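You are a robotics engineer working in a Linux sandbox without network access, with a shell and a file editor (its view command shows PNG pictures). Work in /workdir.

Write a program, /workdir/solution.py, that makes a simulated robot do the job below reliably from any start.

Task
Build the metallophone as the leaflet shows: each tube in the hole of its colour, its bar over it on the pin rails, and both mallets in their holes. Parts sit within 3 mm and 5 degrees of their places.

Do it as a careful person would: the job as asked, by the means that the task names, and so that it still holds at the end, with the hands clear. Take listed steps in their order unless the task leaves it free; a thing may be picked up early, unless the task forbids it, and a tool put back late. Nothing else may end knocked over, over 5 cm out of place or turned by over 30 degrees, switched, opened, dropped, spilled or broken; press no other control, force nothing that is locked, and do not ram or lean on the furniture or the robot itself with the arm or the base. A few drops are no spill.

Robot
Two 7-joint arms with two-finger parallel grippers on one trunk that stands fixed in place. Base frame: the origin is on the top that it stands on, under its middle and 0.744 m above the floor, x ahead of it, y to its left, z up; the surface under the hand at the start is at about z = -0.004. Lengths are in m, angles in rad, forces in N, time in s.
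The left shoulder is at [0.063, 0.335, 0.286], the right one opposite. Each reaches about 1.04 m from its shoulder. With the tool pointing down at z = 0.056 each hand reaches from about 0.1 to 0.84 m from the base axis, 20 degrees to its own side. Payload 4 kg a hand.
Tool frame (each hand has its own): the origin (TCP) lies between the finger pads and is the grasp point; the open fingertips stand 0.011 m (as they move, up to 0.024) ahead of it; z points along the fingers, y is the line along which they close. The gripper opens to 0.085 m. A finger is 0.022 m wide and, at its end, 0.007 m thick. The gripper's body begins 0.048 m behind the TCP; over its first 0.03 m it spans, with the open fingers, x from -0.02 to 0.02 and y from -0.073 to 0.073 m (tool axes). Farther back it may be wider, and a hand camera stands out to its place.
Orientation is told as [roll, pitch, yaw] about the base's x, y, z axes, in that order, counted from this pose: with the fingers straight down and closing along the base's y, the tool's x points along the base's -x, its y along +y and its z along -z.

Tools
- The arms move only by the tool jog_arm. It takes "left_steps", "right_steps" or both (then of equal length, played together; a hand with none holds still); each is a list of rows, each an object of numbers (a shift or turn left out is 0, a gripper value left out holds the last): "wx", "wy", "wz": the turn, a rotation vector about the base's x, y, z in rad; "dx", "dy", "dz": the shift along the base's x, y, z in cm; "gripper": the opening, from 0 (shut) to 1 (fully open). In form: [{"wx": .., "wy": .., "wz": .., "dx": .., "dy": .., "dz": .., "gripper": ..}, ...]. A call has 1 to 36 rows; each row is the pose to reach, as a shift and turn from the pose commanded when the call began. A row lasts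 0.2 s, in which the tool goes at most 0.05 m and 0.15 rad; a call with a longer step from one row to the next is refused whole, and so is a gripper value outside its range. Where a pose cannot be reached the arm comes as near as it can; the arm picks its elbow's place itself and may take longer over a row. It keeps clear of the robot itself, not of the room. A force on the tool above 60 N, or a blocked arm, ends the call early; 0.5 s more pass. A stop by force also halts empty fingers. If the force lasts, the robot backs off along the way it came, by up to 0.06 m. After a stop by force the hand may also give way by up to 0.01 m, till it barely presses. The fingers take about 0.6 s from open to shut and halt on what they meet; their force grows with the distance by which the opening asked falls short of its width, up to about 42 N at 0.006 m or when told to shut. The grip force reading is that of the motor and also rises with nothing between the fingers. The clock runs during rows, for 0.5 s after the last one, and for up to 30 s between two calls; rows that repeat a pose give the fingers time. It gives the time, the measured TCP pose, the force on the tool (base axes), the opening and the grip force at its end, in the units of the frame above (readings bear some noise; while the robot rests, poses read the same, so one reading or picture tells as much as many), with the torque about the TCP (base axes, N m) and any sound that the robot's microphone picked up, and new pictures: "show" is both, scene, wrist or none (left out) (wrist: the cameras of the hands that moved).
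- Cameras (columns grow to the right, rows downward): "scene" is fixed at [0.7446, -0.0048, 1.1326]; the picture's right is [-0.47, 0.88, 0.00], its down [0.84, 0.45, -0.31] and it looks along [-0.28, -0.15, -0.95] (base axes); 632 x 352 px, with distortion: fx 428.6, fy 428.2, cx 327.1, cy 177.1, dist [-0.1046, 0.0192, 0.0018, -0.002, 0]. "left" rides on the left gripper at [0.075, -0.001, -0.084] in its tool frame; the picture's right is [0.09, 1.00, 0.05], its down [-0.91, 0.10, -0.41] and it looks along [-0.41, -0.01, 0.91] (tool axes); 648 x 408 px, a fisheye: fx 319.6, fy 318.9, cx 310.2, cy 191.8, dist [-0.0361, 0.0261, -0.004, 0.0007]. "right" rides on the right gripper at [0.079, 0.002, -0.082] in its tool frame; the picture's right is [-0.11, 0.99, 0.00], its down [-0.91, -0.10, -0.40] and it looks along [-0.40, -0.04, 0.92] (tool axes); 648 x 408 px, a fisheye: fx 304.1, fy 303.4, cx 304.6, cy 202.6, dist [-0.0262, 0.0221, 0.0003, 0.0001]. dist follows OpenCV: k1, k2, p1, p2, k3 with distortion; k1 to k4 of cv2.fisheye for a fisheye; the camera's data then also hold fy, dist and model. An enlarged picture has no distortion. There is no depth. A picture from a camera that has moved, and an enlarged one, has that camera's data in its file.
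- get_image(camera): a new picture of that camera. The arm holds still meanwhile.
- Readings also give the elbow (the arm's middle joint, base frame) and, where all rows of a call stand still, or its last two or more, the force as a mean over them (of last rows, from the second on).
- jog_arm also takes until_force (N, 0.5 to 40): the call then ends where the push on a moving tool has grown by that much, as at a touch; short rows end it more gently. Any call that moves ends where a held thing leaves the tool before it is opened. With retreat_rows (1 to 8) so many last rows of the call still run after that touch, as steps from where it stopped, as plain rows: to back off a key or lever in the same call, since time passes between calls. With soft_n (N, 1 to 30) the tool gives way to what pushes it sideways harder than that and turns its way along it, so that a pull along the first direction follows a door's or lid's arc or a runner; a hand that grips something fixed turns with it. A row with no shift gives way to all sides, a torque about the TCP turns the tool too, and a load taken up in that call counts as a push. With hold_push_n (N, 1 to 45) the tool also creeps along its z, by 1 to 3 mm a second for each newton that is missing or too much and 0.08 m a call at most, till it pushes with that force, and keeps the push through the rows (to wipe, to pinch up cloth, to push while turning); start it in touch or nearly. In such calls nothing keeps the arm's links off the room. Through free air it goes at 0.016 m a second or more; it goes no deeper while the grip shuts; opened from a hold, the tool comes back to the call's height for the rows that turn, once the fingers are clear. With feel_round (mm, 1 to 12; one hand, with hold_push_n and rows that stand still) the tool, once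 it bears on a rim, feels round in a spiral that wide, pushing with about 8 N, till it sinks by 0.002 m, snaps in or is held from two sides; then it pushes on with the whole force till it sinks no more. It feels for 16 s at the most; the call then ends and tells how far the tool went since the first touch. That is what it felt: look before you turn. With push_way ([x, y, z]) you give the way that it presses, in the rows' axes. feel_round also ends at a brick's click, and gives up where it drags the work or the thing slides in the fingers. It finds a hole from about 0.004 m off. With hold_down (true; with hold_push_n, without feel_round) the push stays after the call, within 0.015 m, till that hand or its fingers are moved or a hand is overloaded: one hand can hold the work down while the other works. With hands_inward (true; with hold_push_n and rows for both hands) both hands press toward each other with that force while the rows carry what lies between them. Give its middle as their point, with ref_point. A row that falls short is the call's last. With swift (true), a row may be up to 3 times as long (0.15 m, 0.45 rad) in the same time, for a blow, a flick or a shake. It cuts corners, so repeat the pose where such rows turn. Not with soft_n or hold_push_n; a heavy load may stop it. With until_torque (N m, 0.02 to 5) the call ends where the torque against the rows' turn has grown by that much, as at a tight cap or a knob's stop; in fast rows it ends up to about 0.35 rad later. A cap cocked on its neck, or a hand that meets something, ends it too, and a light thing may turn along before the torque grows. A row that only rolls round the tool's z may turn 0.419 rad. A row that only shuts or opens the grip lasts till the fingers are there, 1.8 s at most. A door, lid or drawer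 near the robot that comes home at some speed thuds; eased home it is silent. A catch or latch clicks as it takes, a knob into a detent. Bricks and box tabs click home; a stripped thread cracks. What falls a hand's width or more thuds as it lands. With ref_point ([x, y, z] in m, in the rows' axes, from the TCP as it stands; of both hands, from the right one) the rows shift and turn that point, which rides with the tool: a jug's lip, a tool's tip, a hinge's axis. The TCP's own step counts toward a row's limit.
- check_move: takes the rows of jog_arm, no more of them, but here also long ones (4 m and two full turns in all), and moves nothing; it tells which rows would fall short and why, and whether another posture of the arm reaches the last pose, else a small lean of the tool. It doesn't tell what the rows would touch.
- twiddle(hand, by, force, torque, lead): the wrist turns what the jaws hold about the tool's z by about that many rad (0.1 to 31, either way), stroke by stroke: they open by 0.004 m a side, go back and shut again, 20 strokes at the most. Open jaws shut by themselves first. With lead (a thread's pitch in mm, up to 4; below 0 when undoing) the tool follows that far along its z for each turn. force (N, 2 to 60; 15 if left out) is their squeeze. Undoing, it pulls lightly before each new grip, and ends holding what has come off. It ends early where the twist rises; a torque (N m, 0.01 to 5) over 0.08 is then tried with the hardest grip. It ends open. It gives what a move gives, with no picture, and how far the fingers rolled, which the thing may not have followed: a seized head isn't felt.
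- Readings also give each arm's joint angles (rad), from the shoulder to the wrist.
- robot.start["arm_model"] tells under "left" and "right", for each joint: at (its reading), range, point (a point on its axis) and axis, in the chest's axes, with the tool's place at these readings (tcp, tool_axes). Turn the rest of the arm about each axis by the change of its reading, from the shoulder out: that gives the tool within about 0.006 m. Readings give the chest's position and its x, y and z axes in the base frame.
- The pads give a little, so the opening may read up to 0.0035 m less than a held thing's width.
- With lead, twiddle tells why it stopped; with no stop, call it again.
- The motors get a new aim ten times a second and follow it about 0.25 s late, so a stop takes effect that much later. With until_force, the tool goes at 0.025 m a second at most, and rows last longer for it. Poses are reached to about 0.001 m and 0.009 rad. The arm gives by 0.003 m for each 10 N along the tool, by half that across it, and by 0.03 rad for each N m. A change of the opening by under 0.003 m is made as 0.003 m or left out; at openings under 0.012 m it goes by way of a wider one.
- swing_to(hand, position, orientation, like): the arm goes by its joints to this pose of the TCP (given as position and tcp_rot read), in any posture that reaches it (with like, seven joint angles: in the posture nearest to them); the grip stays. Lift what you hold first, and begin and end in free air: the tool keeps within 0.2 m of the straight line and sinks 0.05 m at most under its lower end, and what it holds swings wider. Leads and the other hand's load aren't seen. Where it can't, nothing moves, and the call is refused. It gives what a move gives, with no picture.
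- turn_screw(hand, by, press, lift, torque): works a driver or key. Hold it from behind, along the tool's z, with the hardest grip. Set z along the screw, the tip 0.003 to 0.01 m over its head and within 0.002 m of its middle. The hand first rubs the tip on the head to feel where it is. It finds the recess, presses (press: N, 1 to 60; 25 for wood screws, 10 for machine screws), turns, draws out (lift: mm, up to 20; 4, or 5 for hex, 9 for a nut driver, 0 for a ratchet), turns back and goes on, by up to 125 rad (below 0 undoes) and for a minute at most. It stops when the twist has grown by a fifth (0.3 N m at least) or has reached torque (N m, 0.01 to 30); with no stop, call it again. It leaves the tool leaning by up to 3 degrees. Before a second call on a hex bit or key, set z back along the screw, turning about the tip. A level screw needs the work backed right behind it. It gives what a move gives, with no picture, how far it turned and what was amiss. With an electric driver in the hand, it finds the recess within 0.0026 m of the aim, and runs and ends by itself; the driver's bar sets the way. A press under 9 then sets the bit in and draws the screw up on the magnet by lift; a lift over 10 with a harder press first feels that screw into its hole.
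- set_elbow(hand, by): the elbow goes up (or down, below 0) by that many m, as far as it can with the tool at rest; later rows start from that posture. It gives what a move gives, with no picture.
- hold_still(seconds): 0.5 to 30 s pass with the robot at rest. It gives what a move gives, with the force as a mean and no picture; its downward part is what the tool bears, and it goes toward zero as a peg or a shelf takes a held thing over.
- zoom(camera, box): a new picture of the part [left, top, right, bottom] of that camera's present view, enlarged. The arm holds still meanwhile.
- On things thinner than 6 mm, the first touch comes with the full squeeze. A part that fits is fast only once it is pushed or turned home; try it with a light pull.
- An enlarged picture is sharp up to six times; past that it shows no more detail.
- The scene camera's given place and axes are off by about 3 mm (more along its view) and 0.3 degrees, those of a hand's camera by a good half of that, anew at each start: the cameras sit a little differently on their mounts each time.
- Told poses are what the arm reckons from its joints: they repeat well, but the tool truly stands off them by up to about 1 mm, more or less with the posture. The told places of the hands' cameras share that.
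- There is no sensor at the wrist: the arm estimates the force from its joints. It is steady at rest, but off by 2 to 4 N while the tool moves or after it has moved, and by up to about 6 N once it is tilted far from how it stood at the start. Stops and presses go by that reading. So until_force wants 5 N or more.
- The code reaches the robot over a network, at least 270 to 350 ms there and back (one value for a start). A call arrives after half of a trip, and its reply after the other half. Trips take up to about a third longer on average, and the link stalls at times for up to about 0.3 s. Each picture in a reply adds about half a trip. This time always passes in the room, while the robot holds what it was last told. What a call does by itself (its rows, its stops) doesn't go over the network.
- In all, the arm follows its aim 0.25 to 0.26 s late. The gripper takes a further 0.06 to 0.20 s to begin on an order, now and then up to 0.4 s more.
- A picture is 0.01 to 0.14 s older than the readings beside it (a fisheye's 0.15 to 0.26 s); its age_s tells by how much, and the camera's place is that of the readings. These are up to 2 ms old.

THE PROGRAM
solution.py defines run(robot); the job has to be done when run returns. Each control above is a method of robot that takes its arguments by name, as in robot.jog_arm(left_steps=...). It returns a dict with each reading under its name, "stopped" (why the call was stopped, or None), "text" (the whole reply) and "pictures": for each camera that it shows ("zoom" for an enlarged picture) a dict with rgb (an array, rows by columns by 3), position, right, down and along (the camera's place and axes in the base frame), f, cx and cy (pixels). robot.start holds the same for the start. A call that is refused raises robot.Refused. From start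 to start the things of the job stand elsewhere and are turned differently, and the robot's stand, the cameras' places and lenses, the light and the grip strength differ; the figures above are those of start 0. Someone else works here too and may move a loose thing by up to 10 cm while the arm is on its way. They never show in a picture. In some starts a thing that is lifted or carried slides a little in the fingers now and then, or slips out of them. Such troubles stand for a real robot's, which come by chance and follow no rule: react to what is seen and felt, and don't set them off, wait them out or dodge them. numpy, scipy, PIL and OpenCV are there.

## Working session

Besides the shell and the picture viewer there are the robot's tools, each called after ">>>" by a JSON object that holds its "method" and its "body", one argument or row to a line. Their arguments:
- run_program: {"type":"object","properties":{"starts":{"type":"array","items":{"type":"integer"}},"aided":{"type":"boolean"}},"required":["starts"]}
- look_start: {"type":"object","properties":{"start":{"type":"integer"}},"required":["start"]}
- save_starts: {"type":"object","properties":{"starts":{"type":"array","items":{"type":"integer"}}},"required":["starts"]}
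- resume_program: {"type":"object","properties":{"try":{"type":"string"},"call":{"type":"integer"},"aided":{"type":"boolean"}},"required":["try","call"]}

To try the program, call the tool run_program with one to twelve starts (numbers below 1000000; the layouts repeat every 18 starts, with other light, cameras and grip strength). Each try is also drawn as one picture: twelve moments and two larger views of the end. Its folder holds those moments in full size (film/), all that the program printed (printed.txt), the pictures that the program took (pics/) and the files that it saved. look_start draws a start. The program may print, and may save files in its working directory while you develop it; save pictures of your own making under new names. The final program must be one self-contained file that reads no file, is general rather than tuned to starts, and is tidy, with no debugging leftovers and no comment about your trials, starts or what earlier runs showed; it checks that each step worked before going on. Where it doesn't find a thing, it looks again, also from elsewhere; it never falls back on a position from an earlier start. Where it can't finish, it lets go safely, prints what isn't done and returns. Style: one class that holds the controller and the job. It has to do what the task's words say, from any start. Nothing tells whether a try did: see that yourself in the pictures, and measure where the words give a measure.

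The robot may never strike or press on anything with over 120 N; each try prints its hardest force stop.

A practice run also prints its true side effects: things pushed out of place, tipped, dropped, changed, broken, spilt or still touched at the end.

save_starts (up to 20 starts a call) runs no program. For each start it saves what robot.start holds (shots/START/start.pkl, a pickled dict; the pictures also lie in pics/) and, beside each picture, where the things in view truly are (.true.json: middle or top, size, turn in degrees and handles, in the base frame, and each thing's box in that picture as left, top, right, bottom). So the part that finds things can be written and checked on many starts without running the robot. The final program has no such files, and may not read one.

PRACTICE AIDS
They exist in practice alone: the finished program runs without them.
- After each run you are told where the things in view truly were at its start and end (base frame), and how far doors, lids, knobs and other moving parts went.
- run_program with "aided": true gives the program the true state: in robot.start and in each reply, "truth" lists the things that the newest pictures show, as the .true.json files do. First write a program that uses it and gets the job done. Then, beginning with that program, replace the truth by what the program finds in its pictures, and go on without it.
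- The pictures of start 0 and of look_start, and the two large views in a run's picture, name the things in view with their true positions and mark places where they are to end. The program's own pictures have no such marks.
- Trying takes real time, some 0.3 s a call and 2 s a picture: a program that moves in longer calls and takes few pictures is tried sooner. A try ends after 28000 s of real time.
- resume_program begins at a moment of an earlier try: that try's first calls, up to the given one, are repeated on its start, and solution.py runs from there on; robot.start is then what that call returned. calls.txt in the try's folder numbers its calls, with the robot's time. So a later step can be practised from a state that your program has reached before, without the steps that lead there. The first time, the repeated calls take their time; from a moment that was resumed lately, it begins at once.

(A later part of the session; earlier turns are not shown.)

```bash
cd /workdir && cat src/e_search.py src/f_arms.py
```

```text
def plan_view(view, cells, others):
    """The picture laid onto a level grid of points, and how much it can be trusted at each."""
    eye, pixels = view.pose[:3, 3], project(view, cells)
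    drop = eye[2] - cells[0, 0, 2]
    coarseness = ((cells - eye) ** 2).sum(-1) / (view.focal[0] * drop)
    seen = sample(view.mask, pixels, cv2.INTER_NEAREST)
    steps = np.array([cells[0, 1] - cells[0, 0], cells[1, 0] - cells[0, 0]])
    for solids, pose in others:
        for one in solids:
            rays = carry(pose, one.points) - eye
            if rays[:, 2].min() > -drop:
                shadow = (eye - rays * drop / rays[:, 2:].clip(None, -0.02) - cells[0, 0]) @ steps.T / CELL ** 2
                cv2.fillConvexPoly(seen, cv2.convexHull(shadow.astype(np.int32)), 0)
    smooth = cv2.GaussianBlur(view.rgb, (0, 0), max(0.4 * CELL * view.focal[0] / drop, 0.3))
    trust = cv2.erode(seen, np.ones((3, 3))) / (1 + (coarseness / 0.0025) ** 4)
    return sample(smooth, pixels), trust.astype(np.float32)


def footprint(shape, rest):
    """Edge points, their directions and painted points of a resting shape, seen from above."""
    eye = carry(inv(rest), 10 * UP)
    loops = [silhouette(one, eye) for one in shape.drawn] + shape.marks
    points, ways = map(np.vstack, zip(*(along_loop(loop, CELL) for loop in loops)))
    shown, painted = (~hidden(at, eye, [(shape.solids, np.eye(4))], -0.00005) for at in (points, shape.paint))
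    return carry(rest, points[shown]), ways[shown] @ rest[:3, :3].T, carry(rest, shape.paint[painted])


def search(views, shape, area, heights, colour=None, rest=np.eye(4), yaws=(0,), others=(), edges=1.0, count=3):
    """Slide a resting shape over an area, which is a pose and two half lengths.

    Gives the best (score, pose) pairs; the shape's origin lies at one of the heights.
    """
    ground, half_x, half_y = area
    xs, ys = spread(half_x, CELL), spread(half_y, CELL)
    cells = carry(ground, lattice(xs, ys, [0])).reshape(len(xs), len(ys), 3).transpose(1, 0, 2).copy()
    points, ways, paint = footprint(shape, rest)
    radius = int(norm(points[:, :2], axis=1).max() / CELL) + 2
    found = []
    for height in heights:
        cells[..., 2] = height + shape.level * abs(rest[2, 2])
        evidence, weight = np.zeros(cells.shape, np.float32), 0.15
        for view in views:
            rgb, trust = plan_view(view, cells, others)
            evidence[..., :2] += edge_field(rgb, 0.7) * trust[..., None]
            if colour is not None:
                evidence[..., 2] += likeness(rgb * view.balance, colour) * trust
            weight += trust
        evidence = np.pad(evidence / weight[..., None], ((radius, radius), (radius, radius), (0, 0)))
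        best, best_yaw = np.full(cells.shape[:2], -9, np.float32), np.zeros(cells.shape[:2])
        for yaw in yaws:
            turn = place(turn=(0, 0, yaw))[:2, :3].T
            stamp = np.zeros((2 * radius + 1, 2 * radius + 1, 3), np.float32)
            column, row = (points @ turn / CELL + radius).round().astype(int).T
            np.add.at(stamp[..., :2], (row, column), edges * doubled(unit(ways @ turn)) / len(points))
            column, row = (paint @ turn / CELL + radius).round().astype(int).T
            np.add.at(stamp[..., 2], (row, column), 1 / max(len(paint), 1))
            score = cv2.matchTemplate(evidence, stamp, cv2.TM_CCORR)
            best_yaw[score > best] = yaw
            best = np.maximum(best, score)
        for _ in range(count):
            _, score, _, (column, row) = cv2.minMaxLoc(best)
            pose = ground @ place(turn=(0, 0, best_yaw[row, column])) @ rest
            pose[:3, 3] = (*cells[row, column, :2], height)
            found.append((score, pose))
            body = points @ place(turn=(0, 0, best_yaw[row, column]))[:2, :3].T / CELL + (column, row)
            body = (body[:, None] + lattice([-2, 3], [-2, 3])).reshape(-1, 2)
            cv2.fillConvexPoly(best, cv2.convexHull(body.astype(np.int32)), -9)
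    return sorted(found, key=lambda pair: -pair[0])[:count]


def tint(rgb):
    """Hue and saturation as a complex number."""
    red, green, blue = np.moveaxis(np.asarray(rgb, np.float32), -1, 0)
    return (red - (green + blue) / 2 + 0.866j * (green - blue)) / ((red + green + blue) / 3 + 15)


def likeness(rgb, colour):
    """How much like a colour these are, from 0 to 1. Shade and glare count far less than hue."""
    wanted = tint(colour)
    off = (tint(rgb) - wanted) * np.exp(-1j * np.angle(wanted))
    shade = np.log((np.mean(rgb, -1) + 15) / (np.mean(colour) + 15))
    return 1 / (1 + (off.real / (0.12 + 0.3 * abs(wanted))) ** 2 + (off.imag / 0.17) ** 2 + (shade / 0.8) ** 2)


def colours_at(view, shape, pose, others=()):
    """The colours at a shape's painted points; not a number where they are hidden."""
    points, eye = carry(pose, shape.paint), view.pose[:3, 3]
    unseen = hidden(points, eye, [(shape.solids, pose)], -0.0002) | hidden(points, eye, others)
    colours = sample(view.rgb, project(view, points)) * view.balance
    return np.where((in_sight(view, points) & ~unseen)[:, None], colours, np.nan)


def letter_match(view, part, pose):
    """How well a bar's middle looks like its letter, standing upright (-1 to 1)."""
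    canvas = cv2.putText(np.zeros((120, 120), np.uint8), part.letter, (20, 100), cv2.FONT_HERSHEY_SIMPLEX, 3, 255, 13)
    left, top, width, height = cv2.boundingRect(canvas)
    letter = cv2.resize(canvas[top:top + height, left:left + width], (25, 29), interpolation=cv2.INTER_AREA)
    grid = lattice(-spread(0.25, 0.018), -spread(0.216, 0.018), [0]) * part.shape.width + UP * part.shape.level
    points = carry(pose, grid)
    if not in_sight(view, points).all():
        return 0.0
    whiteness = sample(view.rgb, project(view, points)).min(1)
    return unit(whiteness - whiteness.mean()) @ unit(letter.ravel() - letter.mean())


def shaft_end_scores(view, shape, poses, axis):
    """For poses of a held mallet, 0.001 rad apart about an axis, how well the hand's picture shows its end.

    There an edge runs across the shaft, whose sides show before that place but not beyond.
    """
    pose, span = poses[len(poses) // 2], 35
    rim = np.array([np.cross(pose[:3, 2], axis), axis]) @ pose[:3, :3]
    arc = np.linspace(-np.pi / 2, np.pi / 2, 13)
    points, ways = (np.c_[np.cos(at), np.sin(at)] @ rim for at in (arc, arc + np.pi / 2))
    here, ahead = (project(view, np.array([carry(one, shape.end + at) for one in poses]))
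                   for at in (points * shape.radius, points * shape.radius + 1e-4 * ways))
    edges = (sample(field_of(view, view.focal[0] / 700), here) * doubled(unit(ahead - here))).sum(-1)
    across, sides = edges[:, 3:-3].mean(1), np.convolve(edges[:, [0, -1]].mean(1), np.ones(span) / span)
    return across + (sides - 0.7 * np.roll(sides, -span - 15).clip(0))[:len(poses)]


def heightened(view):
    """The view with its contrast raised, so that faint edges count in full."""
    return Record(**{**vars(view), "rgb": view.rgb * 3, "fields": {}})


def best_of(views, shape, pose, changes, others=(), slack=0.0, spacing=0.004):
    """The score and pose of that change (a shift and a turn) which suits the pictures best."""
    poses = [nudge(pose, change[:3], change[3:]) for change in changes]
    scores = agreement(views, shape, poses, others, slack, spacing)
    return scores.max(), poses[scores.argmax()]


def slides(reach, step, yaw=0.0, yaw_step=1.0, rise=0.0):
    """Changes of a thing that stays level."""
    return lattice(spread(reach, step), spread(reach, step), spread(rise, 2 * step), [0], [0], spread(yaw, yaw_step))


# ---------------------------------------------------------------- the controller and the job

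class Mishap(Exception):
    """A step did not go as it should."""


def require(condition, trouble):
    if not condition:
        raise Mishap(trouble)


class MetallophoneBuilder:
    def __init__(self, robot):
        self.robot = robot
        self.readings = dict(robot.start)
        self.aim = {hand: self.tool(hand) for hand in HANDS}
        self.arms = {hand: self.measure_arm(hand) for hand in HANDS}
        lenses = [make_view(picture, name) for name, picture in robot.start["pictures"].items()]
        self.cameras = {lens.camera: Record(lens=lens, error=np.eye(4), balance=np.full(3, lens.gain, np.float32))
                        for lens in lenses}
        for hand in HANDS:
            self.cameras[hand].mount = inv(self.tool(hand)) @ self.cameras[hand].lens.told
        self.pole = [lathe([(0.03, 0.1), (0.03, 1.0)], (-0.004, 0))], np.eye(4)
        trunk = [lathe([(0.054, -0.01), (0.054, 0.05)]), block(0.085, 0.029, 0.05, 0.125, (-0.035, 0))]
        trunk += [lathe([(0.055, -0.01), (0.055, 0.33)], arm.shoulder[:2]) for arm in self.arms.values()]
        self.size, self.table = 1.0, 0.0
        self.frame = self.leaflet = self.work_area = None
        self.parts, self.ground, self.furniture = [], [], [(trunk, np.eye(4)), self.pole]
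        self.held, self.unreached = None, []

    # ------------------------------------------------------------ the arms

    def ask(self, control, **arguments):
        """Use one of the robot's controls and keep its readings. Gives the reply, or None if it was refused."""
        try:
            reply = getattr(self.robot, control)(**arguments)
        except self.robot.Refused:
            return None
        self.readings.update(reply)
        return reply

    def measure_arm(self, hand):
        model = self.robot.start["arm_model"][hand]
        joints = np.array(model["point"]) + self.readings["chest position"]
        return Record(shoulder=np.r_[joints[0, :2], joints[1, 2]], upper=norm(joints[3] - joints[1]),
                      fore=norm(joints[5] - joints[3]), wrist=norm(np.subtract(model["tcp"], model["point"][5])),
                      first_sense=np.sign(model["axis"][0][2]),
                      last_sense=-np.sign(np.dot(model["axis"][6], model["tool_axes"][2])))

    def tool(self, hand):
        return tool_pose(self.readings[hand + "_position"], self.readings[hand + "_tcp_rot"])

    def opening(self, hand):
        return self.readings[hand + "_gripper_width"]

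    def posture(self, hand, tool):
        """The arm with its elbow up: how far it stretches, how its wrist bends, and its last joint's twist."""
        arm = self.arms[hand]
        wrist = tool[:3, 3] - arm.wrist * tool[:3, 2]
        stretch, out = norm(wrist - arm.shoulder), unit(wrist - arm.shoulder)
        ahead = min((stretch ** 2 + arm.upper ** 2 - arm.fore ** 2) / (2 * stretch), arm.upper)
        elbow = arm.shoulder + ahead * out + np.sqrt(arm.upper ** 2 - ahead ** 2) * unit(UP - out[2] * out)
        x, y, z = unit(wrist - elbow) @ tool[:3, :3]
        return Record(stretch=stretch, elbow=elbow, wrist=wrist, bend=np.arccos(z), twist=np.arctan2(y, x))

    def arm_spheres(self, hand, elbow, wrist):
        centres = np.vstack([np.linspace(self.arms[hand].shoulder, elbow, 10), np.linspace(elbow, wrist, 8)])
        return np.c_[centres, np.full(len(centres), 0.048)]

    def twist(self, hand):
        return self.arms[hand].last_sense * self.readings[hand + "_joint angles"][6]

    def within_reach(self, hand, tool, spare=0.0):
        """The pose, shifted on the level as far as the arm's length and its wrist's bend need."""
        arm = self.arms[hand]
        out = tool[:3, 3] - arm.wrist * tool[:3, 2] - arm.shoulder
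        level, height = out * [1, 1, 0], out[2]
        least, most = (side_of(bound, height) for bound in np.add(STRETCH, [spare, -spare]))
        slope = np.sin(BEND - np.arccos(tool[:3, 2] @ unit(level)) - 0.05)
        climb = arm.fore * min(slope, height / (arm.upper + arm.fore))
        most = min(most, side_of(arm.fore, climb) + side_of(arm.upper, height - climb))
        return nudge(tool, unit(level) * np.clip(norm(level), max(least, 0.17), most) - level)

    def rows(self, hand, poses):
        changes = (gap(self.aim[hand], pose) for pose in poses)
        return [dict(zip(("dx", "dy", "dz", "wx", "wy", "wz"), np.r_[100 * shift, turn].tolist()))
                for shift, turn in changes]

    def move(self, hand, poses, opening=None, step=ROW_SHIFT, rest=0, **stops):
        """Go through the poses in straight lines and then stand for some rows. False if it was stopped."""
        path, last = [], self.aim[hand]
        for pose in poses:
            shift, turn = gap(last, pose)
            count = int(max(norm(shift) / step, norm(turn) / ROW_TURN)) + 1
            path += [nudge(last, shift * share, turn * share) for share in np.arange(1, count + 1) / count]
            last = pose
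        path += [last] * rest
        for first in range(0, len(path), ROWS_A_CALL):
            some = path[first:first + ROWS_A_CALL]
            rows = self.rows(hand, some)
            if opening is not None:
                rows[0]["gripper"] = min(opening / FULL_OPENING, 1.0)
            reply = self.ask("jog_arm", **{hand + "_steps": rows}, **stops)
            shift, turn = gap(some[-1], self.tool(hand))
            if not reply or reply["stopped"] or norm(shift) > 0.004 or norm(turn) > 0.03:
                self.aim[hand] = self.tool(hand)
                return False
            self.aim[hand] = nudge(some[-1], shift / 4, turn / 4)
        return True

    def set_fingers(self, hand, opening):
        return self.move(hand, [], opening, rest=1)

    def raise_elbow(self, hand):
        """Keep the arm's links high above the things on the table."""
        wanted = self.posture(hand, self.tool(hand)).elbow - self.readings[hand + "_elbow"]
        if norm(wanted) > 0.07 and wanted[2] > 0.012:
            self.ask("set_elbow", hand=hand, by=float(wanted[2]))

    def swing(self, hand, goal):
        """Go to a pose by the joints, into the posture in which all links lie in one upright plane."""
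        arm, posture = self.arms[hand], self.posture(hand, goal)
        out = unit((posture.wrist - arm.shoulder) * [1, 1, 0])
        upper, fore = unit(posture.elbow - arm.shoulder), unit(posture.wrist - posture.elbow)
        joints = np.array([arm.first_sense * bearing(out), np.arcsin(upper @ out), 0, np.arccos(upper @ fore), 0,
                           posture.bend, arm.last_sense * posture.twist])
        if abs(joints - self.readings[hand + "_joint angles"]).max() > 0.4:
            self.ask("swing_to", hand=hand, position=goal[:3, 3].tolist(), orientation=tool_angles(goal).tolist(),
                     like=joints.tolist())
            self.aim[hand] = self.tool(hand)

    def bodies(self, without=None, built=(True, False)):
        """The known things; built picks the frame with what sits on it, the others, or both."""
        things = [(self.frame, True), (self.leaflet, False), *((part, part.seated) for part in self.parts)]
        return [(thing.shape.solids, thing.pose) for thing, on_frame in things
                if thing is not None and thing is not without and thing.pose is not None and on_frame in built]

    def arm_room(self, hand, tools, without=None):
        """The free room round the arm's links at each pose of the tool."""
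        postures = [self.posture(hand, tool) for tool in tools]
        links = np.array([self.arm_spheres(hand, posture.elbow, posture.wrist) for posture in postures])
        return clearance(links[..., :3], links[..., 3], self.bodies(without) + [self.pole]).min(1)

    def room(self, hand, tools, opening, part=None, grip=None):
        """The free room round the arm, the hand and the part in its grip, at each pose."""
        load = carry(inv(grip), part.skin) if part else ()
        return np.minimum(hand_room(tools, opening, self.bodies(part) + self.furniture + self.ground, load),
                          self.arm_room(hand, tools, part))

    def sweep(self, hand, start, twist, goal):
        """Places on the level, and angles, that lead the tool round its shoulder. The wrist turns the free way.

        Close to the shoulder the tool mainly goes in or out, for a turn there would wind up the arm.
        """
        first, last = tool_angles(start), tool_angles(goal)
        outs = np.array([start, goal])[:, :2, 3] - self.arms[hand].shoulder[:2]
        radii, (begin, end) = norm(outs, axis=1), bearing(outs)
        spin = self.posture(hand, goal).twist - twist + end - begin
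        last[2] += 2 * np.pi * round((first[2] + spin - last[2]) / (2 * np.pi))
        count = int(max((np.ptp(radii) + abs(end - begin) * 0.7) / 0.02, norm(last - first) / 0.065)) + 2
        angles = np.linspace(begin, end, count)
        berth = np.minimum(radii[0] + 0.5 * abs(angles - begin), radii[1] + 0.5 * abs(angles - end))
        radii = np.maximum(np.linspace(*radii, count), np.minimum(berth, BERTH))
        places = self.arms[hand].shoulder[:2] + np.c_[np.cos(angles), np.sin(angles)] * radii[:, None]
        return list(zip(places, np.linspace(first, last, count)))

    def route(self, hand, start, twist, goal, opening, part=None, grip=None):
        """Poses that lead up, across and down to the goal, as low as is safe; None if there is no such way."""
        across, best = self.sweep(hand, start, twist, goal), None
        lowest = max(start[2, 3], goal[2, 3], 0 if self.ground else OVERHEAD)
        ends = self.room(hand, [start, goal], opening, part, grip)
        for height in np.arange(lowest, max(lowest, OVERHEAD) + 0.13, 0.03):
            climbs = [[nudge(end, UP * rise) for rise in np.arange(0, height - end[2, 3], 0.02)] for end in (start, goal)]
            path = climbs[0] + [tool_pose((*at, height), angles) for at, angles in across] + climbs[1][::-1]
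            path = [start, *(self.within_reach(hand, pose) for pose in path[1:-1]), goal]
            places = np.array(path)[:, :3, 3]
            wanted = np.min([np.full(len(path), 0.015), *(free - 0.002 + 0.05 * norm(places - at, axis=1)
                                                          for free, at in zip(ends, places[[0, -1]]))], 0)
            spare = (self.room(hand, path, opening, part, grip) - wanted).min()
            if best is None or spare > best[0] + 0.001 or spare >= 0:
                best = spare, path
            if spare >= 0:
                break
        return best[1] if best[0] > -0.008 else None

    def reaches(self, hand, path):
        """Whether the robot, by its own word, can follow these poses."""
        some = path[::-(len(path) // ROWS_A_CALL + 1)][::-1]
        reply = self.ask("check_move", **{hand + "_steps": self.rows(hand, some)})
        if reply and "every row is in reach" not in reply["text"]: print('   !! check', reply["text"][:400])#DEV
        return not reply or "every row is in reach" in reply["text"]

    def travel(self, hand, goal, opening=None, onward=()):
        """Take the hand, with what it holds, to a pose in free air from which it can reach some onward poses."""
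        load = (self.held.part, self.held.grip) if self.held and self.held.hand == hand else ()
        path = self.route(hand, self.aim[hand], self.twist(hand), goal, opening or self.opening(hand), *load)
        if not path: print('   !! no route')#DEV
        path = path and thinned(path, ROW_SHIFT, ROW_TURN)
        if not (path and self.reaches(hand, [*path, *onward]) and self.move(hand, path, opening, rest=2)):
            return False
        self.raise_elbow(hand)
        return True

    def park(self, hand):
        """Wait high up at the arm's own side, out of the other arm's way. Gives whether the hand got there."""
        shoulder = self.arms[hand].shoulder
        aside = 0.55 * np.sign(shoulder[1])
        spot = shoulder * [1, 1, 0] + [BERTH * np.cos(aside), BERTH * np.sin(aside), OVERHEAD + 0.04]
        goal = tool_pose(spot, (0, 0, aside + np.pi + np.clip(self.twist(hand), -2.4, 2.4)))
        if norm(self.tool(hand)[:3, 3] - spot) > 0.03:
            if not self.travel(hand, goal):
                self.move(hand, [self.within_reach(hand, nudge(self.aim[hand], UP * rise))
                                 for rise in np.linspace(0, spot[2] - self.aim[hand][2, 3], 10)])
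            if self.tool(hand)[2, 3] > OVERHEAD:
                self.swing(hand, goal)
        return norm(self.tool(hand)[:3, 3] - spot) < 0.03

    # ------------------------------------------------------------ the cameras

    def camera_now(self, name):
        camera = self.cameras[name]
        told = self.tool(name) @ camera.mount if name in HANDS else camera.lens.told
        return Record(**{**vars(camera.lens), "pose": told @ camera.error})

    def look(self, name, points=None):
        """A new picture, enlarged on some points if any are given, with the robot masked out."""
        if points is None:
            picture = self.robot.get_image(camera=name)["pictures"][name]
        else:
            lens = self.camera_now(name)
            limit = np.array(lens.mask.shape[::-1])
            pixels = project(lens, points)
            pixels = pixels[pixels[:, 0] > -999].clip(0, limit) if pixels.max() > -999 else limit[None] / 2
            low, high = (pixels.min(0) - 12).clip(0, limit - 40), (pixels.max(0) + 12).clip(40, limit)
            picture = self.robot.zoom(camera=name, box=[int(edge) for edge in (*low, *high)])["pictures"]["zoom"]
        view = self.corrected(make_view(picture, name))
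        view.call = len(self.robot.log) - 1#DEV
        for hand in HANDS:
            tool, spheres = self.tool(hand), gripper_spheres(self.opening(hand))
            if hand == name:
                spheres = spheres[spheres[:, 2] > -0.09]
            spheres = np.c_[carry(tool, spheres[:, :3]), spheres[:, 3] * 1.25 + 0.0015]
            if hand != name:
                links = self.arm_spheres(hand, self.readings[hand + "_elbow"], self.posture(hand, tool).wrist)
                spheres = np.vstack([spheres, links]) + [0, 0, 0, 0.008]
            mask_out(view, spheres)
        return view

    def corrected(self, view):
        camera = self.cameras[view.camera]
        view.pose, view.balance = view.told @ camera.error, camera.balance / view.gain
        return view

    def overview(self):
        for hand in HANDS:
            self.park(hand)
        return self.look("scene")

    def look_down_on(self, hand, target, twist, height=OVERHEAD, lean=0.0):
        """Take the hand's camera to where it sees the target from above, or as near as the arm comes."""
        out = target - self.arms[hand].shoulder
        tool = tool_pose(np.r_[target[:2], height], (0, -lean, np.arctan2(out[1], out[0]) + np.pi + twist))
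        camera = tool @ self.cameras[hand].mount
        ray = camera[:3, :3] @ [0, -0.15, 1]
        tool[:3, 3] += target - camera[:3, 3] - ray * (target[2] - camera[2, 3]) / ray[2]
        tool[0, 3] = max(tool[0, 3], 0.2 + 0.3 * max(tool[0, 2], 0))
        self.park(HANDS[hand == "left"])
        return self.travel(hand, self.within_reach(hand, tool, 0.025), FULL_OPENING)
```

```bash
cd /workdir && cat src/g_survey.py src/h_plan.py
```

```text
    # ------------------------------------------------------------ finding the things

    @staticmethod
    def ring_colours(views, shape, pose):
        colours = np.hstack([colours_at(view, shape, pose).reshape(8, -1, 3) for view in views])
        return np.ma.median(np.ma.masked_invalid(colours), 1).filled(0)

    def frame_in(self, view):
        """Search one picture for the frame. Gives the score, pose and size of the best match."""
        best = (-1, None, None)
        for size in (0.94, 0.98, 1.02, 1.06):
            shape = frame_shape(size)
            rings = Record(**{**vars(shape), "drawn": []})
            rows = search([view], rings, (place((0.45, 0, 0)), 0.35, 0.5), [FRAME_HEIGHT * size - 0.005],
                          yaws=np.arange(0, np.pi, 0.04), count=2)
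            for (_, row), holes_off, flip in product(rows, range(-2, 3), (0, np.pi)):
                pose = row @ place((holes_off * HOLE_PITCH * size, 0, 0), (0, 0, flip))
                score, pose = best_of([view], shape, pose, slides(0.003, 0.0015, 0.02, 0.01), slack=0.002)
                seen = self.ring_colours([view], shape, pose)
                score = (score + np.mean([likeness(*pair) for pair in zip(seen, COLOURS.values())])) / 2
                if score > best[0]:
                    best = (score, pose, size)
        return best

    def find_frame(self):
        """Look for the frame with a hand's camera: where the fixed camera suggests, then elsewhere."""
        suggested = self.frame_in(self.overview())[1][:3, 3]
        for spot in (suggested, *lattice([0.45], [-0.15, 0.15, -0.4, 0.4], [FRAME_HEIGHT])):
            hand = self.hands_near(spot)[0]
            self.look_down_on(hand, spot, np.clip(self.twist(hand), -2.3, 2.3))
            score, pose, size = self.frame_in(self.look(hand))
            print('frame',hand,score,pose[:3,3],size)#DEV
            if score > 0.42:
                self.size, self.frame = size, Record(shape=frame_shape(size), pose=pose)
                return True
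        return False

    def shift_frame(self, pose):
        for part in self.parts:
            if part.seated:
                part.pose = pose @ inv(self.frame.pose) @ part.pose
        self.frame.pose = pose

    def follow_frame(self, views):
        """Find the frame, with what sits on it, after it may have been moved."""
        shape, old = self.frame.shape, self.frame.pose
        seated = [solid(carry(inv(old) @ part.pose, one.points))
                  for part in self.parts if part.seated and part.kind != "mallet" for one in part.shape.drawn[:1]]
        whole = make_shape(1, shape.drawn + seated, shape.marks)
        found = search(views, whole, (old, 0.14, 0.14), [old[2, 3]], yaws=spread(0.7, 0.02), count=1)
        found += search(views, whole, (old, 0.14, 0.14), [old[2, 3] + 0.015], yaws=spread(0.7, 0.02), count=1)
        guesses = [old] + [best_of(views, whole, nudge(pose, UP * (old[2, 3] - pose[2, 3])),
                                   slides(0.012, 0.002, 0.02, 0.01), slack=0.002, spacing=0.008)[1] for _, pose in found]
        poses = [fit(views, whole, guess, LEVEL, reach=0.003, spacing=0.003) for guess in guesses]
        score, pose = max(((agreement(views, whole, [pose])[0], pose) for pose in poses), key=first_item)
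        self.note('!! follow', score, gap(old, pose))#DEV
        if score > 0.3:
            self.shift_frame(pose)

    def hands_near(self, spot):
        return sorted(HANDS, key=lambda hand: norm(self.arms[hand].shoulder - spot))

    def fly_over(self, closely=False):
        """Pictures of the whole table from both hands and the fixed camera, and enlarged ones of the frame."""
        wide, close = [], []
        middle = self.frame.pose[:3, 3]
        ends = carry(self.frame.pose, np.array([[0.33, 0, -0.08], [-0.33, 0, -0.08]]))
        corners = carry(self.frame.pose, self.frame.shape.drawn[0].points)
        for hand in self.hands_near(middle):
            end, way = ends[np.argmax(ends[:, 1] * self.arms[hand].shoulder[1])], np.sign(self.twist(hand))
            for target, twist, lean in ((end, 2.3, 0), (middle, 2.3, 0.4), (middle, 0.8, -0.3), (end, -0.6, 0),
                                        (middle, -0.8, 0), (middle, -2.3, 0)):
                self.look_down_on(hand, target, way * twist, lean=lean)
                wide.append(self.look(hand))
                if closely:
                    close.append(self.look(hand, corners))
        return wide + [self.overview()], close

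    def calibrate(self, views):
        """Work out the frame's pose and size, and how the cameras truly sit, from views of the frame."""
        shape, rough = self.frame.shape, self.frame.pose
        spots = lattice(HOLES_X, [-0.05, 0.05], [0]) * self.size
        sightings = []
        for view in views:
            _, pose = best_of([view], shape, rough, slides(0.014, 0.002, 0.01, 0.01, 0.012), slack=0.002, spacing=0.008)
            pose = fit([view], shape, pose, np.diag([0.005] * 3 + [0.004, 0.004, 0.02]), reach=0.0025)
            print(view.camera,agreement([view], shape, [pose]),pose[:3,3]-rough[:3,3])#DEV
            if agreement([view], shape, [pose])[0] > 0.4:
                shown = in_sight(view, carry(pose, spots))
                sightings.append((view, spots[shown], carry(inv(view.pose) @ pose, spots[shown])))

        def unpacked(unknowns):
            errors = {name: place(*(six.reshape(2, 3) * MOUNT_ERRORS[name in HANDS]))
                      for name, six in zip(self.cameras, unknowns[5:].reshape(-1, 6))}
            return nudge(rough, unknowns[:3] / 1000, UP * unknowns[3] / 1000), 1 + unknowns[4] / 1000, errors

        def misses(unknowns):
            pose, growth, errors = unpacked(unknowns)
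            out = [unknowns[5:]]
            for view, points, seen in sightings:
                expected = carry(inv(view.told @ errors[view.camera]) @ pose, points * growth)
                out.append((unit(expected) * norm(seen, axis=1)[:, None] - seen).ravel() / 0.0008)
            return np.concatenate(out)

        sol = least_squares(misses, np.zeros(23), loss="soft_l1")
        pose, growth, errors = unpacked(sol.x)
        print('calib',sol.x.round(1),(sol.fun[18:].std()*.8).round(2),abs(sol.fun[18:]*.8).max().round(2))#DEV
        self.size *= growth
        self.frame = Record(shape=frame_shape(self.size), pose=pose)
        self.table = pose[2, 3] - FRAME_HEIGHT * self.size
        for name, camera in self.cameras.items():
            camera.error = errors[name]
        return all(sum(view.camera == hand for view, _, _ in sightings) >= 3 for hand in HANDS)

    def balance_colours(self, views):
        """Take each camera's colour cast from the rings on the frame."""
        for name, camera in self.cameras.items():
            own = [self.corrected(view) for view in views if view.camera == name]
            seen = self.ring_colours(own, self.frame.shape, self.frame.pose)
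            if seen.any(1).all():
                camera.balance *= np.mean(list(COLOURS.values()), 0) / seen.mean(0)
        for view in views:
            self.corrected(view)

    def find_leaflet(self, views):
        """The leaflet is the tallest thing to keep clear of. Any straight edge behind the frame may be its foot."""
        edge, behind = make_shape(1, [], [rectangle(0.2, 0.0005)], level=0.002), (self.frame.pose @ place((0, 0.22, 0)), 0.7, 0.2)
        edges = search(views, edge, behind, [self.table], yaws=spread(0.6, 0.02), others=self.bodies(), count=16)
        along, tried = lattice(spread(0.12, 0.006), spread(0.004, 0.004), [0]), []
        for (_, foot), size in product(edges, 1 + spread(0.12, 0.02)):
            changes = np.pad(along @ foot[:3, :3].T, ((0, 0), (0, 3)))
            tried.append((*best_of(views, leaflet_shape(size), foot, changes, slack=0.003, spacing=0.03), size))
        best = 0.3
        for _, pose, size in sorted(tried, key=lambda one: -one[0])[:6]:
            shape = leaflet_shape(size)
            pose = fit(views, shape, pose, LEVEL, reach=0.006, spacing=0.01)
            score = agreement(views, shape, [pose], self.bodies(self.leaflet), 0.001, 0.01)[0]
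            if score > best:
                best, self.leaflet = score, Record(shape=shape, pose=pose)
        if self.leaflet: print('leaflet',best,self.leaflet.shape.level/.13,(inv(self.frame.pose)@self.leaflet.pose)[:3,3],gap(self.frame.pose,self.leaflet.pose)[1])#DEV

    def evidence(self, views, part, pose):
        """How well the pictures show the part at a pose, by its edges and its colour (0 to 1)."""
        others, alike, weight = self.bodies(part), 0.0, 1.0
        rivals = COLOURS.values() if part.colour in COLOURS.values() else [part.colour]
        for view in views:
            colours = colours_at(view, part.shape, pose, others)
            colours = colours[np.isfinite(colours[:, 0])]
            if len(colours):
                trust = len(colours) / (1 + (norm(pose[:3, 3] - view.pose[:3, 3]) / view.focal[0] / 0.0015) ** 4)
                own, *each = (likeness(np.median(colours, 0), colour) for colour in (part.colour, *rivals))
                alike, weight = alike + trust * own * own / max(each), weight + trust
        edges = agreement(views, part.shape, [pose], others, 0.0004)[0]
        self.dbg=(round(edges,2),round(alike/weight,2))#DEV
        return np.sqrt(max(edges, 0) * alike / weight)

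    def sightings(self, views, part, rests):
        """Scores and poses at which the part may rest on the table in one of these ways."""
        others, found = self.bodies(part), []
        for rest in rests:
            attitude = nudge(rest, -rest[:3, 3])
            radius = norm(carry(attitude, part.skin)[:, :2], axis=1).max()
            yaws = np.arange(0, np.pi * (1 if abs(rest[2, 2]) > 0.9 else 2), 0.005 / radius)
            for _, pose in search(views, part.shape, (self.frame.pose, 0.65, 0.35), [self.table + rest[2, 3]], part.colour,
                                  attitude, [0] if part.round and abs(rest[2, 2]) > 0.9 else yaws, others, count=4):
                pose = fit(views, part.shape, pose, LEVEL, others, 0.003, 0.002)
                if part.letter:
                    pose = max((pose, pose @ place(turn=UP * np.pi)),
                               key=lambda way: sum(letter_match(view, part, way) for view in views))
                found.append((self.evidence(views, part, pose), pose))
        return found

    def look_around(self):
        """Look the whole table over again, and find what is lost or has been moved."""
        views, _ = self.fly_over()
        self.follow_frame(views)
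        loose = [part for part in self.parts if not part.seated]
        self.find_parts(views, [part for part in loose
                                if part.pose is None or self.evidence(views, part, part.pose) < 0.85 * part.score])
        self.furnish()

    def find_parts(self, views, parts, as_laid_out=False):
        """Share out what the pictures show among the parts, so that no two claim the same thing."""
        for part in parts:
            part.pose = None
        found = [(score, row, pose) for row, part in enumerate(parts)
                 for score, pose in self.sightings(views, part, [part.laid_out] + ([] if as_laid_out else part.rests))]
        spots, claims = [], {}
        for score, row, pose in sorted(found, key=lambda one: -one[0]):
            core = carry(pose, parts[row].skin * 0.6)
            if score > 0.25 and clearance(core, 0, self.bodies()).min() > 0:
                same = [spot for spot, body in enumerate(spots) if clearance(core, 0, [body]).min() < 0]
                claims.setdefault((row, same[0] if same else len(spots)), (score, pose))
                spots += [] if same else [(parts[row].shape.solids, pose)]
        scores = np.zeros((len(parts), len(spots)))
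        for cell, (score, _) in claims.items():
            scores[cell] = score
        self.scores=scores#DEV
        for cell in zip(*linear_sum_assignment(-scores)):
            if cell in claims:
                parts[cell[0]].score, parts[cell[0]].pose = claims[cell]
        for p in parts: print('   found', p.name, None if p.pose is None else (round(p.score,2), (inv(self.frame.pose)@p.pose)[:3,3], p.pose[2,2].round(2)))#DEV

    def furnish(self):
        """The table, the racks under the bars and the block that holds the mallets."""
        self.ground = [([block(2, 2, -0.1, 0)], place(UP * self.table))]
        rack = [block(0.07, 0.04, 0, 0.005), *(block(0.025, 0.04, 0, RACK_HEIGHT * self.size, (x, 0)) for x in (-0.046, 0.046))]
        balls = [part.pose[:2, 3] for part in self.parts 
                 if part.kind == "mallet" and part.pose is not None and part.pose[2, 2] > 0.9 and not part.seated]
        for part in self.parts:
            if part.kind == "bar" and part.pose is not None and abs(part.pose[2, 3] - self.table - part.laid_out[2, 3]) < 0.003:
                self.ground.append((rack, nudge(part.pose, UP * (self.table - part.pose[2, 3]))))
        if balls:
            stand = place((*np.mean(balls, 0), self.table), UP * np.arctan2(*(balls[-1] - balls[0])[::-1]))
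            self.furniture.append(([block(0.06, 0.031, 0, 0.042 * self.size)], stand))

    def survey(self):
        """Find the frame, calibrate the cameras on it and find all other things. Gives whether that worked."""
        if not self.find_frame():
            return False
        wide, close = self.fly_over(closely=True)
        if not self.calibrate(close + wide[-1:]):
            return False
        self.balance_colours(wide)
        self.find_leaflet(wide)
        self.parts = make_parts(self.size)
        self.find_parts(wide, self.parts, as_laid_out=True)
        self.furnish()
        corners = np.vstack([carry(pose, solids[0].points) for solids, pose in self.bodies(self.leaflet)]) * [1, 1, 0]
        self.work_area = [solid(np.vstack([corners - UP, corners + UP]))], np.eye(4)
        return True

    # ------------------------------------------------------------ planning

    def strain(self, hand, tool, rise):
        """How awkward a pose, and the one that far above it, are for the arm; infinite beyond its limits."""
        spare = np.array([[(posture.stretch - STRETCH[0]) / 0.04, (STRETCH[1] - posture.stretch) / 0.02,
                           (2.9 - abs(posture.twist)) / 0.7, (2.0 - posture.bend) / 0.15, (posture.bend - 0.3) / 0.3]
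                          for posture in (self.posture(hand, tool), self.posture(hand, nudge(tool, UP * rise)))]).min(0)
        if spare.min() < 0 or any(hand == other and np.allclose(tool, pose, atol=0.12) and
                                  norm(gap(tool, pose)[0]) < 0.02 for other, pose in self.unreached):
            return np.inf
        return np.arccos(min(-tool[2, 2], 1)) + ((1 - spare).clip(0) ** 2).sum()

    def crowding(self, grasp, part, bodies):
        """How tight the way straight down to a grasp is; infinite where the hand or the arm would touch."""
        column = [nudge(grasp.tool, UP * rise) for rise in np.arange(0, 0.125, 0.012)]
        free = min(hand_room(column, grasp.opening, bodies + self.furniture).min(),
                   self.arm_room(grasp.hand, column[:1], part)[0] / 2)
        return np.inf if free < 0.0025 else 0.7 * max(1 - free / 0.014, 0) ** 2

    def grasps(self, part):
        """Costs and ways in which a hand might take the part as it lies."""
        axis = part.pose[:3, 2]
        if part.round and abs(axis[2]) > 0.95:
            closings = unit(np.cross(axis, circle(1, corners=24)))
        else:
            closings = np.outer([1, -1], unit(np.cross(axis, UP)) if part.round else part.pose[:3, 1])
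        rolls, offsets = ([0], [0]) if part.round else (spread(0.36, 0.09), spread(0.037, 0.037) * self.size)
        options = []
        for closing, pitch, roll in product(closings, spread(0.8, 0.2), rolls):
            ahead = unit(np.cross(UP, closing))
            axes = place(part.pose[:3, 3])
            axes[:3, :3] = np.c_[ahead, closing, np.cross(ahead, closing)]
            axes = axes @ place(turn=(roll, 0, 0)) @ place(turn=(0, pitch, 0))
            for offset, hand in product(offsets, HANDS):
                spot = nudge(axes, offset * part.pose[:3, 0])
                corner = np.clip(pitch / 0.3, -1, 1) * (part.bite - 0.011)
                tool = spot @ place((-corner, 0, part.bite - finger_length(part.shape.width)))
                cost = self.strain(hand, tool, HOVER) + 2 * abs(roll) + 14 * abs(offset)
                cost += 0.02 * abs(self.posture(hand, tool).twist - self.twist(hand))
                options += [(cost + 120 * shy, Record(hand=hand, tool=tool @ place((0, 0, -shy)),
                                                      opening=part.shape.width + 0.01 + 0.008 * abs(roll)))
                            for shy in (0, 0.002, 0.004)]
        return options

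    def free_seats(self, part):
        """The part's seats that no other part has taken."""
        taken = [other.pose[:3, 3] for other in self.parts if other.seated and other is not part]
        seats = [self.frame.pose @ seat for seat in part.seats]
        return [seat for seat in seats if all(norm(seat[:3, 3] - at) > 0.008 for at in taken)]

    def releases(self, hand, part, grip, goals, drop):
        """Ways to let go of the held part at one of the goals, or at most drop above it, cheapest first."""
        def surcharge(release):
            heights = np.arange(0, drop + 0.0005, 0.001)
            under = self.bodies(part, built=[True]) + self.ground
            clear = hand_room([nudge(release.tool, UP * height) for height in heights], release.opening, under) > 0.001
            if not clear[-1]:
                return np.inf
            release.drop = heights[len(clear) - np.argmin(np.r_[clear[::-1], False])]
            return 40 * release.drop + self.crowding(release, part, self.bodies(part, built=[False]))

        options, eye = [], self.camera_now("scene").pose[:3, 3]
        for goal, spin in product(goals, np.arange(0, 2 * np.pi, np.pi / (12 if part.round else 1))):
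            tool = goal @ place(turn=UP * spin) @ grip
            cost = self.strain(hand, tool, part.shape.entry + 0.015) + (1.5 if part.kind == "bar" and spin else 0)
            cost += 0.03 * abs(self.posture(hand, tool).twist - self.twist(hand)) if self.held else 0
            cost += abs(tool[:3, 0] @ unit((eye - tool[:3, 3]) * [1, 1, 0])) ** 2 * (part.kind == "mallet")
            options.append((cost, Record(hand=hand, tool=tool, opening=part.shape.width + 0.006)))
        return cheapest_first(options, surcharge)

    def plans(self, part, goals, drop):
        """Grasps that serve both to take the part and to put it at one of the goals, cheapest first."""
        def surcharge(grasp):
            if hand_room([grasp.tool], grasp.opening, self.ground)[0] < 0.0008:
                return np.inf
            cost = self.crowding(grasp, part, self.bodies(part))
            if cost < np.inf:
                ways = self.releases(grasp.hand, part, inv(part.pose) @ grasp.tool, goals, drop)
                more, grasp.release = next(ways, (np.inf, None))
                cost += more
            return cost

        return cheapest_first(self.grasps(part), surcharge)

    def free_spots(self, part):
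        """Poses in which the part could rest on the table, among the other things, the roomiest first."""
        places = carry(self.frame.pose, lattice(spread(0.5, 0.04), spread(0.28, 0.04), [0]))
        places[:, 2] = self.table + 0.005
        places = places[clearance(places, 0, [self.work_area]) < 0]
        rests = [rest for rest in part.rests[:2] if rest[2, 3] < 0.1]
        poses = [place((*at[:2], self.table), UP * yaw) @ rest for at, rest in product(places, rests)
                 for yaw in np.arange(0, 1 if part.round and rest[2, 2] > 0.9 else 6, np.pi / 3)]
        floors = np.array([carry(pose, part.skin) for pose in poses]) * [1, 1, 0] + UP * (self.table + 0.005)
        obstacles = self.bodies(part) + self.furniture + self.ground[1:]
        room = clearance(np.hstack([floors, floors + UP * 0.09]), 0, obstacles, 0.06).min(1)
        return [poses[index] for index in np.argsort(-room) if room[index] > 0.015]

    def relay(self, part):
        """A grasp and a spot on the table to take the part to, from where it can then be seated."""
        here = part.pose
        for spot in self.free_spots(part)[:120:5]:
            part.pose = spot
            onward = cheapest(self.plans(part, self.free_seats(part), part.shape.drop))
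            part.pose = here
            grasp = onward and cheapest(self.plans(part, [spot], 0.004))
            if grasp:
                return grasp, spot
        part.pose = None
        raise Mishap("neither hand can take it")
```

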